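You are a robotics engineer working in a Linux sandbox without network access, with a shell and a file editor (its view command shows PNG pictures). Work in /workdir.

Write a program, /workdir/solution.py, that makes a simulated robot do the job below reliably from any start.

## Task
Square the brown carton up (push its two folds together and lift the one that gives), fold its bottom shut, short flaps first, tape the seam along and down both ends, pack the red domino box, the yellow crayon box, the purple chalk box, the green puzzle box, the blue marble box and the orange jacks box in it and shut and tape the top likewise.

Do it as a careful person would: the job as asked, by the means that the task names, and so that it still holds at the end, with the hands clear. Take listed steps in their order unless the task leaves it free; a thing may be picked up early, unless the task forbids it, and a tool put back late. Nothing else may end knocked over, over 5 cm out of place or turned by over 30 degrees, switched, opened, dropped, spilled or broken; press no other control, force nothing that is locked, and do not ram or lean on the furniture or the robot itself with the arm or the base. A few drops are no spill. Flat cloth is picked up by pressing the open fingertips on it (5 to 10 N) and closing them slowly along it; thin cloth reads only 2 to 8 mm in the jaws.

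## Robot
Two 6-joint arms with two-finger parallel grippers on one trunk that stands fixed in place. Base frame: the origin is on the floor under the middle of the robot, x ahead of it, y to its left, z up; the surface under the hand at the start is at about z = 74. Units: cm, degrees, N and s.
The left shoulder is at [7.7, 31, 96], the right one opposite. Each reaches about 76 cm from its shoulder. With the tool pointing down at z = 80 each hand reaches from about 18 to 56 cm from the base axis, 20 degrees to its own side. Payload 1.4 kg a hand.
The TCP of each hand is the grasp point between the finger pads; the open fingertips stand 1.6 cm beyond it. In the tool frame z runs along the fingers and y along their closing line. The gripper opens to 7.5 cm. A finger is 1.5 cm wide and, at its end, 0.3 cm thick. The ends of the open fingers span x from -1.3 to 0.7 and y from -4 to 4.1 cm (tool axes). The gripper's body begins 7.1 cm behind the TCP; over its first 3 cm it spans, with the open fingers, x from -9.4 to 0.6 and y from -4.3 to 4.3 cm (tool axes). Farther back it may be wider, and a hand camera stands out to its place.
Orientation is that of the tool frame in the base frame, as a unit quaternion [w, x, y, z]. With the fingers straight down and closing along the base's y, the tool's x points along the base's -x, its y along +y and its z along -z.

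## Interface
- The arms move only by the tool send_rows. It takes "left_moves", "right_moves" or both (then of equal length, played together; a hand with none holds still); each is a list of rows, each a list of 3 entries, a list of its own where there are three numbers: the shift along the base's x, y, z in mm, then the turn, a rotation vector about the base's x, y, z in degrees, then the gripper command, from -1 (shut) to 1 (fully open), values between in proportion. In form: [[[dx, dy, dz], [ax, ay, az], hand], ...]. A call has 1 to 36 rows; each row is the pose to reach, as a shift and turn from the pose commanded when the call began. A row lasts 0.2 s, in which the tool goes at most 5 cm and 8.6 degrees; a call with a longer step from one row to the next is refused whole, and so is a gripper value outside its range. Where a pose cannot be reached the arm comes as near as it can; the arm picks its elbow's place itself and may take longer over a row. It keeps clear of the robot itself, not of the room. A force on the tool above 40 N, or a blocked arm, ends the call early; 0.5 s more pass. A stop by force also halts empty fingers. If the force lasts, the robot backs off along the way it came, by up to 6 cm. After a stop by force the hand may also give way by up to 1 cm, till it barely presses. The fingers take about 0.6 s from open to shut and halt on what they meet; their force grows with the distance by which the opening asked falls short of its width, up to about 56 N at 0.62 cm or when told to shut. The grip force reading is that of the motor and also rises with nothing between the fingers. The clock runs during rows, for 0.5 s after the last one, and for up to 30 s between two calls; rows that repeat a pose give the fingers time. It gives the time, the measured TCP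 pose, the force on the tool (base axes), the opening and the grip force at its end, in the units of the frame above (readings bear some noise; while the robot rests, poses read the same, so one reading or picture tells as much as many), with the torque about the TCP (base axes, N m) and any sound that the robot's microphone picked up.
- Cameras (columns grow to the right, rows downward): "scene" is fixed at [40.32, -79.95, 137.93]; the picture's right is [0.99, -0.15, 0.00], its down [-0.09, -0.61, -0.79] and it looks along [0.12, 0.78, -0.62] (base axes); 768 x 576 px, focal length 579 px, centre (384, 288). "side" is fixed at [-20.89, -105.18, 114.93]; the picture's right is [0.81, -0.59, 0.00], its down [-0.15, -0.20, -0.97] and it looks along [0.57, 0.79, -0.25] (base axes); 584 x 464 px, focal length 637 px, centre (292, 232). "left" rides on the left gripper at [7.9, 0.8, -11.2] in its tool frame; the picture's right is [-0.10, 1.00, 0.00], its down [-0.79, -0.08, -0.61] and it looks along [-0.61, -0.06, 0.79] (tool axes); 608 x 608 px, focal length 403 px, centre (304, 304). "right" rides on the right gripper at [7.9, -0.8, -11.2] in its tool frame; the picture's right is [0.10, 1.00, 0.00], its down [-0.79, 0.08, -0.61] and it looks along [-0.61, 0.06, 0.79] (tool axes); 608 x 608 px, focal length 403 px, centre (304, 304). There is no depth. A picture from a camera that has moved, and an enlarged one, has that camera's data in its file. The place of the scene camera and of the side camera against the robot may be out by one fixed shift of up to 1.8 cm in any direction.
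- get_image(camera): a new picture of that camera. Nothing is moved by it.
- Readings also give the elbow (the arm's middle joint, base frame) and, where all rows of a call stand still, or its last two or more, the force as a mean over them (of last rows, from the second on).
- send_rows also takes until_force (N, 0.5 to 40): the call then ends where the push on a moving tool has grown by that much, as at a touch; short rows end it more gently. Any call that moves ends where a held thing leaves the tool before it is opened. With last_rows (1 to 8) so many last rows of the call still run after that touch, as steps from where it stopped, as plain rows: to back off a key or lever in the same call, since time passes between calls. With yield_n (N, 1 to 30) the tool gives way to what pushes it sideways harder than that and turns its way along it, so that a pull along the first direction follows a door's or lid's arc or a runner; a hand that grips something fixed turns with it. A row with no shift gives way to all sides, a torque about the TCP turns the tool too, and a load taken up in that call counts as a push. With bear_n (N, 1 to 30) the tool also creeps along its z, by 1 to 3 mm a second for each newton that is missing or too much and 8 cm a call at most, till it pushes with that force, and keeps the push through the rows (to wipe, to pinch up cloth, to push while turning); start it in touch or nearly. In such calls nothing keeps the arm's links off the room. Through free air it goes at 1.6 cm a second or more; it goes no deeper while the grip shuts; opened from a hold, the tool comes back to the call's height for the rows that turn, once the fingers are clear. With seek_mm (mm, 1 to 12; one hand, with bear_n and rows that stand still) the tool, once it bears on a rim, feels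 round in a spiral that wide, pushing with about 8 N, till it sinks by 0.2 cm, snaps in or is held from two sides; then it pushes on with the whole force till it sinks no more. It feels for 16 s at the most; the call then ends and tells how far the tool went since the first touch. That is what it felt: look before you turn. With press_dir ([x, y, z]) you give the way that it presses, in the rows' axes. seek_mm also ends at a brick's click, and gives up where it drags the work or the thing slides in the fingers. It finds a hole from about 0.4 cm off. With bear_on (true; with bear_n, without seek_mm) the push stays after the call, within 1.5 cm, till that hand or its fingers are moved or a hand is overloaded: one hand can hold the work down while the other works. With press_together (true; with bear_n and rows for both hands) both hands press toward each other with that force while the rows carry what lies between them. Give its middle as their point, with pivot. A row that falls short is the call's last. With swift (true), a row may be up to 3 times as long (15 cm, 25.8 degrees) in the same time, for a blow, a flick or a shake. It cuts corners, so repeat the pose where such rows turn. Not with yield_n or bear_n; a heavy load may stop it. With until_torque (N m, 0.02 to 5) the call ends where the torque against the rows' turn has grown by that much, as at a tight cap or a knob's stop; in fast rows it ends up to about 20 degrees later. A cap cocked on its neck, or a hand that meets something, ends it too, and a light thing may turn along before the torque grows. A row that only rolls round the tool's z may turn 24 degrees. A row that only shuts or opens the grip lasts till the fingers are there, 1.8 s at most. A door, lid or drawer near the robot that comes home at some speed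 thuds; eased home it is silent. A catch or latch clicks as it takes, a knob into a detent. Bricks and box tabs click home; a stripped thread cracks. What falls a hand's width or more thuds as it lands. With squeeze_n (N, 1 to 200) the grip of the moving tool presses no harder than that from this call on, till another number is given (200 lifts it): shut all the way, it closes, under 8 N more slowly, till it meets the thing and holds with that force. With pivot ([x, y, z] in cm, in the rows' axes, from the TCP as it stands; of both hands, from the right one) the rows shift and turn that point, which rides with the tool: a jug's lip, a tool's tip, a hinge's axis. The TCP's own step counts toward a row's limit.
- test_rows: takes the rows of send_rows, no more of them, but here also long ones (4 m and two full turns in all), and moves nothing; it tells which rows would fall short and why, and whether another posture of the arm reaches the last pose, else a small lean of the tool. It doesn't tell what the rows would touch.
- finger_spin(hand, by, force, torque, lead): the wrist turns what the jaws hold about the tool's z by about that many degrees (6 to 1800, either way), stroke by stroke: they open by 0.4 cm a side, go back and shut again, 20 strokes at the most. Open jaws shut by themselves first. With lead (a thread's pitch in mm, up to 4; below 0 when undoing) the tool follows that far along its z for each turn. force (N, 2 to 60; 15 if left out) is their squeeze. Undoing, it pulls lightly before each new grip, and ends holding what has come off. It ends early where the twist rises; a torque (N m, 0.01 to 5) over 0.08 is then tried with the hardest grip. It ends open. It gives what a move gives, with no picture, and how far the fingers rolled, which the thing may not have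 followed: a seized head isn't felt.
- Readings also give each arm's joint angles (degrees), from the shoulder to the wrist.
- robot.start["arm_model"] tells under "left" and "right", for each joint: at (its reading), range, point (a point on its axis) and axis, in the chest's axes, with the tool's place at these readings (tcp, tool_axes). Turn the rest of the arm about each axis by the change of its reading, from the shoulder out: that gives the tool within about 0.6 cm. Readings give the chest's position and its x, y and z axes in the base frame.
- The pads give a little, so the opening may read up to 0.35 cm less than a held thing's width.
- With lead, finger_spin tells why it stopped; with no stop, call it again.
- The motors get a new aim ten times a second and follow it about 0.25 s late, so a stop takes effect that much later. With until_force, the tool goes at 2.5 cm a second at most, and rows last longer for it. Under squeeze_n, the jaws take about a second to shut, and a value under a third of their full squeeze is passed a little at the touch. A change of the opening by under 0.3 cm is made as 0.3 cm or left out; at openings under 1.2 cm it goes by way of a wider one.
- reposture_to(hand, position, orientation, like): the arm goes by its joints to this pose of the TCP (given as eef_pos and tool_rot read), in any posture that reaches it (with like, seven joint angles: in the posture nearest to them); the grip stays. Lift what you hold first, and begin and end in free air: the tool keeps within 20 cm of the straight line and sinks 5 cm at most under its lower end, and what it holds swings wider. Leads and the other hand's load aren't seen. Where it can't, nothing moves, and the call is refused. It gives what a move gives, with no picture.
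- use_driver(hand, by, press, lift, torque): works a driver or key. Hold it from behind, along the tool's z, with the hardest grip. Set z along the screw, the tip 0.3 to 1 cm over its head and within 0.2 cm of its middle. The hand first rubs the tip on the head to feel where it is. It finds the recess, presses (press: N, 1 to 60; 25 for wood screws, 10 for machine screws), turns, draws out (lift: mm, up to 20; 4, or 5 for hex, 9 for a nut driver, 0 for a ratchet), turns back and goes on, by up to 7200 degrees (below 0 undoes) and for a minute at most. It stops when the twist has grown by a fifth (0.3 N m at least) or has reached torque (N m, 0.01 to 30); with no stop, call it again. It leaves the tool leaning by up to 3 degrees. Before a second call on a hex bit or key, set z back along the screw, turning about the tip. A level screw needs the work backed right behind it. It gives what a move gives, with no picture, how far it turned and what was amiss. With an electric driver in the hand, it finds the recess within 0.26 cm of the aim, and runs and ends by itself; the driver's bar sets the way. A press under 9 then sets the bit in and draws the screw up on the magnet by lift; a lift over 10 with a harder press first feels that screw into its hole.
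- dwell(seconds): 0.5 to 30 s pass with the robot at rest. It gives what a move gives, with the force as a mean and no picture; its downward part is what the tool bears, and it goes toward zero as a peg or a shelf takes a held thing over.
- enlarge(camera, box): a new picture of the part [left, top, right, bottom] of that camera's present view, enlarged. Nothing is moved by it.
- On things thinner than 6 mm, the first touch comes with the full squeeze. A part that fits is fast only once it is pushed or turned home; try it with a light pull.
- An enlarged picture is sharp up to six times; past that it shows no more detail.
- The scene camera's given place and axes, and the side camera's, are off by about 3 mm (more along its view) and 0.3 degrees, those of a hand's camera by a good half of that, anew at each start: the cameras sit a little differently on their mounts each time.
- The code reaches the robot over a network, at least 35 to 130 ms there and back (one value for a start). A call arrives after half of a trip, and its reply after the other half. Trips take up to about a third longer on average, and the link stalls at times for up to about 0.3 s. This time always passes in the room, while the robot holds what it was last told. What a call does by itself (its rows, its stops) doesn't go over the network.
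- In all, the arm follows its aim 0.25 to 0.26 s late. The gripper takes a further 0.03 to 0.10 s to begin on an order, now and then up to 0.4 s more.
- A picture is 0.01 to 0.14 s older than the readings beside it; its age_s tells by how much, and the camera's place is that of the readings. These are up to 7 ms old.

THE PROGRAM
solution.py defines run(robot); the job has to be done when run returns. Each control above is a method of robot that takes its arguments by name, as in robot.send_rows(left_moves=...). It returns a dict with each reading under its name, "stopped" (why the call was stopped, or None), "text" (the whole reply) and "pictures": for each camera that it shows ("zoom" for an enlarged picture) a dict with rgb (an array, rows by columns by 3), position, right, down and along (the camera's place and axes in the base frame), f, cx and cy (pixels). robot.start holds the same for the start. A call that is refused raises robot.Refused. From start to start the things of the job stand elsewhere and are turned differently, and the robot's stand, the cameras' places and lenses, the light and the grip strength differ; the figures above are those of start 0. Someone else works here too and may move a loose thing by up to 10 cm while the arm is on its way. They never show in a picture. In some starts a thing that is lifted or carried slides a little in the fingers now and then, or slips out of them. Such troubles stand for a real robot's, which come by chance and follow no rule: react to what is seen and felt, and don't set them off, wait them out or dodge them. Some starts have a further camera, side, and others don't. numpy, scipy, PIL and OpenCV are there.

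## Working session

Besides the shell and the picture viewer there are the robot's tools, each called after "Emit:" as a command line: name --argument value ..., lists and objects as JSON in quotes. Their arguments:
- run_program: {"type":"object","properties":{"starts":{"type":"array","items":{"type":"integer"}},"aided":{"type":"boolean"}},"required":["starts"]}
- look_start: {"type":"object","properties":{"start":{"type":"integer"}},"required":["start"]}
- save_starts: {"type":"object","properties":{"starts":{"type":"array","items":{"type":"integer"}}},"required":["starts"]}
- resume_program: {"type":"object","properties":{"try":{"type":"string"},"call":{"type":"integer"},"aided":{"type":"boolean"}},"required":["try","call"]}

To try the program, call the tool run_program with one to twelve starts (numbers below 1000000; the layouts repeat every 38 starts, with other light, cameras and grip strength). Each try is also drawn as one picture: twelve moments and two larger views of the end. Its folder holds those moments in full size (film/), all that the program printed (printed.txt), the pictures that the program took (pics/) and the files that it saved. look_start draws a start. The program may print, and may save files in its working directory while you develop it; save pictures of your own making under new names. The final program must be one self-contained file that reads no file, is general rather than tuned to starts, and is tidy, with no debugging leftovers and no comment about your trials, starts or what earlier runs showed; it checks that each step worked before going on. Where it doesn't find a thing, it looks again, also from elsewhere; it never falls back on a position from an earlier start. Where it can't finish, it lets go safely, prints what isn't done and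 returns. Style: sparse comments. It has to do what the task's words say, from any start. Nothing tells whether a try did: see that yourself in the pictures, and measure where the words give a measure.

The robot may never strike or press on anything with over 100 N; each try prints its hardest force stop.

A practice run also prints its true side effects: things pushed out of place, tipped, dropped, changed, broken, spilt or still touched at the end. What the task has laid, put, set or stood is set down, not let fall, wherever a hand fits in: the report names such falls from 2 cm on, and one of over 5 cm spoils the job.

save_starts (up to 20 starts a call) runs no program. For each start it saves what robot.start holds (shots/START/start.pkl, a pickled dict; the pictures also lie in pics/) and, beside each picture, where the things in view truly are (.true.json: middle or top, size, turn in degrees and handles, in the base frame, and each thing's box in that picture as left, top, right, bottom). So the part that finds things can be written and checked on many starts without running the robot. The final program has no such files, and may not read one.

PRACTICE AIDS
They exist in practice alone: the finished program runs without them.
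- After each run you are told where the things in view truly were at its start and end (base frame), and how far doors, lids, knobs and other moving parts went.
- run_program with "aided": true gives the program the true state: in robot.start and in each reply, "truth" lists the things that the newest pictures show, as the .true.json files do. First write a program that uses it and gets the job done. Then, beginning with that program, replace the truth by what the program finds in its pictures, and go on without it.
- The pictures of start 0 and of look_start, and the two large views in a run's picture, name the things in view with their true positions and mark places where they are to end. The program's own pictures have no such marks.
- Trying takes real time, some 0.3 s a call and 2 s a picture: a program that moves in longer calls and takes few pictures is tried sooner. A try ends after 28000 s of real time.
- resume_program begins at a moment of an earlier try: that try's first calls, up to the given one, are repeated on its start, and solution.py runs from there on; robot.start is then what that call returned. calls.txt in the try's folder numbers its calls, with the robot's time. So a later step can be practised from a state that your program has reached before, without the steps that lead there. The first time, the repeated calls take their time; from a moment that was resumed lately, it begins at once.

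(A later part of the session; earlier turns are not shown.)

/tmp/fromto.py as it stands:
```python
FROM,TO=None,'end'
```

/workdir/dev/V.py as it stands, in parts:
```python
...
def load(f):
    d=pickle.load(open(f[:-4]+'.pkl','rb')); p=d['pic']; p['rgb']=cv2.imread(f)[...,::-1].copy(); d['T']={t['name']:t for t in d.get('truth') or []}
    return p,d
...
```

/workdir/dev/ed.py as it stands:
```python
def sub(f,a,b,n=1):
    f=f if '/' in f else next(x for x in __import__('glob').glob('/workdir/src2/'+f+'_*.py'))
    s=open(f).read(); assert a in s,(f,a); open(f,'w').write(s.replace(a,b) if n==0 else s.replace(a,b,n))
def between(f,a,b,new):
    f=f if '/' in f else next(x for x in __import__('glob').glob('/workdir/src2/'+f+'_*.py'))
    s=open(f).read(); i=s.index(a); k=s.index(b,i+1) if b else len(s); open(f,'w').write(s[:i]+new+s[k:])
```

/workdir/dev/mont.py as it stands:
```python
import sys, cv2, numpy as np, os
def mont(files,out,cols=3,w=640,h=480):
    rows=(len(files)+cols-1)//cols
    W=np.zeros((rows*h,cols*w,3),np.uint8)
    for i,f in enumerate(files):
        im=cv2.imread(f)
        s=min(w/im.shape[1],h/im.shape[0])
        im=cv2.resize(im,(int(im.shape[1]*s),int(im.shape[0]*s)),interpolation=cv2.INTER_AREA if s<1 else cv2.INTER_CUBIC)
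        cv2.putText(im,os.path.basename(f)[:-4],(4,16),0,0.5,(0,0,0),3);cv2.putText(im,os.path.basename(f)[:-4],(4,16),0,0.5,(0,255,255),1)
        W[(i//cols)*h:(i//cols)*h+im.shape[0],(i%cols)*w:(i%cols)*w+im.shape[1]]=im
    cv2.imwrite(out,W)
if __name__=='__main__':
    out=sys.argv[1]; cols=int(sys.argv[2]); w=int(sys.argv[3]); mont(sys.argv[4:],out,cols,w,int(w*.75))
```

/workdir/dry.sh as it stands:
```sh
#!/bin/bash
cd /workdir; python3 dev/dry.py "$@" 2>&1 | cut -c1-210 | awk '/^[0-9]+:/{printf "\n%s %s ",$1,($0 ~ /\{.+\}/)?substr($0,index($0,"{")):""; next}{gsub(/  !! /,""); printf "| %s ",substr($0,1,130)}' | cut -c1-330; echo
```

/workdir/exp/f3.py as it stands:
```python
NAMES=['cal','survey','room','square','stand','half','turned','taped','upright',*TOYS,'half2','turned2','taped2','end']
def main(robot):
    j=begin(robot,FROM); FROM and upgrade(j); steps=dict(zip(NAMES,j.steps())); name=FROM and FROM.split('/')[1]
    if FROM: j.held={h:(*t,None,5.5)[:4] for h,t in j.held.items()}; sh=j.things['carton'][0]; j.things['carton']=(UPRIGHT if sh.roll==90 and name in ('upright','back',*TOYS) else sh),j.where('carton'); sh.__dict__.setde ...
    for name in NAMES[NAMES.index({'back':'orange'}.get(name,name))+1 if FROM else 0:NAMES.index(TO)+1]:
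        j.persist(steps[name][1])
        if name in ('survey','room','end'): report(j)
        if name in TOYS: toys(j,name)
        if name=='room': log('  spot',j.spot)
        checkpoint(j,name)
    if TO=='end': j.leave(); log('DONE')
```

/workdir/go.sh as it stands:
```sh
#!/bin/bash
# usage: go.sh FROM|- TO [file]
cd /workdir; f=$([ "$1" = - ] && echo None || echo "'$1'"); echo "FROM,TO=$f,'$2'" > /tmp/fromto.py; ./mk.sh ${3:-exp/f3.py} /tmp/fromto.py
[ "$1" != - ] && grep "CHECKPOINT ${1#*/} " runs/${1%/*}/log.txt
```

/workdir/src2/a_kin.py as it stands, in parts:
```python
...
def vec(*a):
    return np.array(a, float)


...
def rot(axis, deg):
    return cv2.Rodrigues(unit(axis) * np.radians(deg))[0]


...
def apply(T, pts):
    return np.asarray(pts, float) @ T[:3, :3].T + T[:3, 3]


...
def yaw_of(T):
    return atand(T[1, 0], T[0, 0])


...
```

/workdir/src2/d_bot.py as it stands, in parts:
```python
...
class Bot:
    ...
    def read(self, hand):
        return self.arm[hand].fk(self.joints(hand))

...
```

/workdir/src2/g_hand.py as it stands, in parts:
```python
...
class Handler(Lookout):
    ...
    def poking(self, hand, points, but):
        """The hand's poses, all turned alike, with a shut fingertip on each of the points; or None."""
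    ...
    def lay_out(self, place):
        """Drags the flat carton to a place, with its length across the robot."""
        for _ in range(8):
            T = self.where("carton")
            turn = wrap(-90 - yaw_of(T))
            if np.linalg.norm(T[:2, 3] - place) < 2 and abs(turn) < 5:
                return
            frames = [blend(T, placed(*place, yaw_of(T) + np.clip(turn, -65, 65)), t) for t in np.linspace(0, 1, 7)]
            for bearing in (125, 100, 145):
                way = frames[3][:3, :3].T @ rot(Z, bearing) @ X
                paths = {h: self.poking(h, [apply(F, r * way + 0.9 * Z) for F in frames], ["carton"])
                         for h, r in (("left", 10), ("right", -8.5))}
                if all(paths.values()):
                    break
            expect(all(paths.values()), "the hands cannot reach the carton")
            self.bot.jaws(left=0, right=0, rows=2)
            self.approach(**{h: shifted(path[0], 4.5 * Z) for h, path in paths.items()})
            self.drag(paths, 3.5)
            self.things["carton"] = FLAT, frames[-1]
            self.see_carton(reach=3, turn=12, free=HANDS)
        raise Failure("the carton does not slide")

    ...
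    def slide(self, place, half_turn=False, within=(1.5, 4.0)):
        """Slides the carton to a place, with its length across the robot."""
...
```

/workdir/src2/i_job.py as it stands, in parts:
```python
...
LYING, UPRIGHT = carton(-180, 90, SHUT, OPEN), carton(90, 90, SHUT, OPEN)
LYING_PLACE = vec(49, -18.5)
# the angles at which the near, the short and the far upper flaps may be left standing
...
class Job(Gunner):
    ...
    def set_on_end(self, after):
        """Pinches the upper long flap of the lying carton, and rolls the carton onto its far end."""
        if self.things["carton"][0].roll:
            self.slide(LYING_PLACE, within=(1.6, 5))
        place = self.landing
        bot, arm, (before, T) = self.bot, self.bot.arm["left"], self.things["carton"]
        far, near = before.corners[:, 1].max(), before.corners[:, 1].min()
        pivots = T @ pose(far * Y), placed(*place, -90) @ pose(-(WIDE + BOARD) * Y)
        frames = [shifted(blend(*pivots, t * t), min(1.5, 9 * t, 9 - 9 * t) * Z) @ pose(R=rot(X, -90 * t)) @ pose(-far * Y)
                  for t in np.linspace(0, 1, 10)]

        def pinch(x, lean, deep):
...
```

```bash
cd /workdir && python3 dev/dry.py 16 -f -v | head -12 | cut -c1-330; python3 dev/dry.py 31 -f -v | head -8 | cut -c1-330; python3 dev/mont.py pics/a.png 2 640 shots/16/pics/*scene.png shots/31/pics/*scene.png
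```

```text
16: 4s calls 44 rows 251 pics 12 tests 0 
# cal
   carton(28.6,-27.0,-81) sign(57.6,-27.2,0) gun(44.0,-59.4,13) red(30.3,3.7,-54) yellow(26.0,18.5,-28) purple(56.8,9.7,17) green(56.1,28.7,104) blue(42.7,15.6,104) orange(35.0,32.1,-8)
# survey
  took left red (30.3,3.7,-54)
  put (45.0,32.0,90)
  spot [ 43. -13.]
# room
  !! FAIL square:1888>lay_out:1487 the hands cannot reach the carton
ABORT Failure('the hands cannot reach the carton') [('main', 2632), ('persist', 2405), ('square', 1888), ('lay_out', 1487), ('soft', 73), ('expect', 38)]
31: 10s calls 134 rows 806 pics 51 tests 8 
# cal
  found green  (30.4,53.6,17) None
  !! FAIL survey:1208>search:1130 the blue is not to be found
   carton(53.5,11.4,-39) sign(65.9,33.3,53) gun(89.2,-0.4,50) red(28.2,31.7,60) yellow(47.5,55.0,47) purple(42.7,37.6,9) green(30.2,53.6,17) blue(24.3,42.4,-76) orange(37.9,47.1,27)
# survey
  spot [ 43. -13.]
# room
```

View /workdir/pics/a.png

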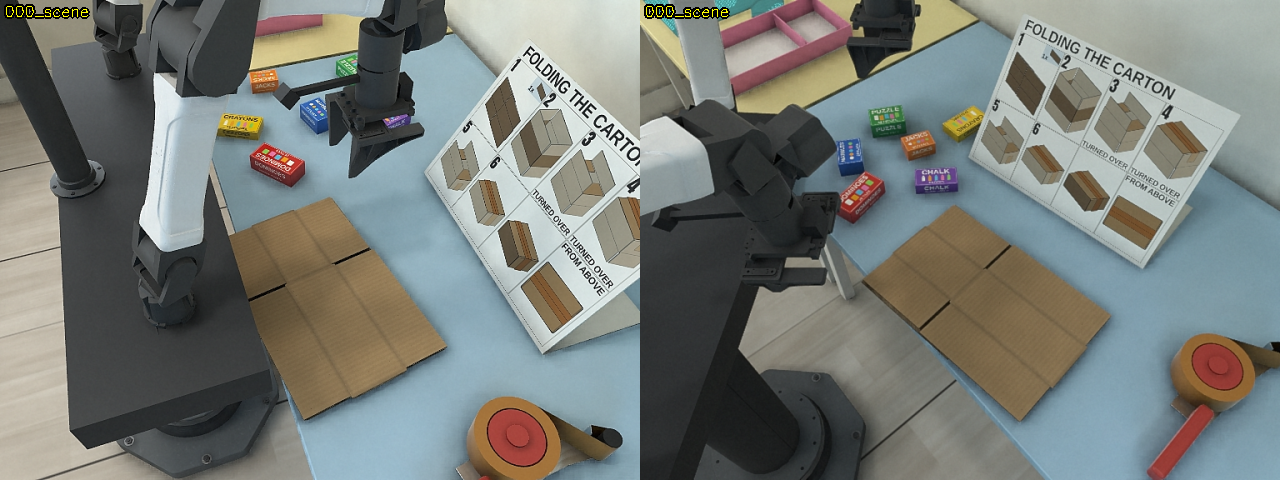

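```bash
cd /workdir && cat > /tmp/a.py <<'E'
exec(open('/workdir/dev/V.py').read())
W=pickle.load(open('/workdir/dev/worlds.pkl','rb'))
f=lambda T:'(%.0f,%.0f,%.0f)'%(T[0,3],T[1,3],yaw_of(T))
print(' '.join(f"{s}:c{f(W[s]['carton'])}s{f(W[s]['sign'])}g{f(W[s]['gun'])}" for s in range(38)))
E
python3 /tmp/a.py
```

```text
0:c(48,-25,-98)s(76,-20,1)g(63,-56,1) 1:c(50,-21,-74)s(71,-23,-0)g(55,-51,-7) 2:c(40,-29,-95)s(65,-25,-0)g(51,-60,-0) 3:c(39,-17,-90)s(65,-19,0)g(51,-54,0) 4:c(48,-31,-68)s(71,-29,2)g(58,-64,2) 5:c(44,-24,-67)s(68,-18,-5)g(50,-48,15) 6:c(54,-26,-121)s(81,-32,2)g(69,-68,2) 7:c(50,-16,-147)s(73,-17,-6)g(55,-51,-6) 8:c(43,-27,-92)s(68,-17,1)g(55,-52,1) 9:c(53,-18,-53)s(72,-9,12)g(59,-46,9) 10:c(46,-19,-74)s(63,-27,2)g(50,-63,2) 11:c(42,-8,-97)s(61,-24,7)g(40,-39,-6) 12:c(49,-34,-67)s(69,-28,1)g(56,-63,1) 13:c(43,-17,-90)s(70,-20,-0)g(56,-55,-0) 14:c(36,-14,-81)s(60,-17,-3)g(59,-57,-16) 15:c(41,-23,-101)s(71,-23,-4)g(60,-56,13) 16:c(29,-27,-81)s(58,-27,-0)g(44,-59,13) 17:c(49,-25,-95)s(81,-13,6)g(68,-54,-4) 18:c(51,-23,-117)s(77,-20,4)g(55,-51,27) 19:c(39,-22,-90)s(65,-25,-0)g(51,-60,-0) 20:c(48,-19,-32)s(72,-27,-2)g(57,-61,-2) 21:c(49,-12,-90)s(75,-14,0)g(62,-49,0) 22:c(44,-26,-92)s(75,-14,3)g(54,-53,6) 23:c(54,-20,-72)s(74,-26,-8)g(54,-55,-29) 24:c(49,-13,-112)s(75,-14,0)g(53,-45,-9) 25:c(46,-24,-76)s(75,-29,-5)g(58,-62,-5) 26:c(54,-32,-83)s(85,-30,-0)g(71,-65,-0) 27:c(35,-22,-93)s(60,-29,0)g(46,-64,0) 28:c(48,-16,-105)s(78,-5,3)g(66,-41,3) 29:c(35,-22,-106)s(64,-28,-8)g(51,-60,5) 30:c(44,-8,-40)s(70,-12,-6)g(53,-45,-6) 31:c(53,11,-39)s(66,33,53)g(89,-0,50) 32:c(50,-19,3)s(72,-16,-1)g(57,-51,-1) 33:c(45,-35,-60)s(74,-35,4)g(62,-70,4) 34:c(43,-23,-93)s(67,-19,-15)g(58,-58,24) 35:c(44,-36,-109)s(68,-42,-8)g(50,-75,-8) 36:c(48,-34,-66)s(82,-24,-1)g(67,-59,-1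) 37:c(49,-27,-90)s(76,-29,1)g(62,-64,1)
```

```bash
cd /workdir && cat > /tmp/e.py <<'E'
exec(open('/workdir/dev/ed.py').read())
between('g',"            for bearing in (125, 100, 145):","                if all(paths.values()):","""            for bearing, ahead in ((125, 0), (100, 0), (145, 0), (100, 5), (90, 8)):
                way, off = frames[3][:3, :3].T @ rot(Z, bearing) @ X, ahead * T[0, :3] + 0.9 * Z
                paths = {h: self.poking(h, [apply(F, r * way + off) for F in frames], ["carton"])
                         for h, r in (("left", 10), ("right", -8.5))}
""")
sub('i',"LYING_PLACE = vec(49, -18.5)","LYING_PLACE = vec(48.6, -18.5)")
sub('i',"self.slide(LYING_PLACE, within=(1.6, 5))","self.slide(LYING_PLACE, within=(1.4, 5))")
E
python3 /tmp/e.py; ./go.sh - end; ./dry.sh 16 -f -e
```

```text
built

16: {'tumble:1990': 13} | ROOM push_short_flaps:2111 left -0.8 | ROOM push_short_flaps:2111 right -0.8 | ROOM fold_near_flap:2221 left -0.1 | ROOM fold_near_flap:2225 left -0.9 | ROOM fold_near_flap:2225 right -0.9 
```

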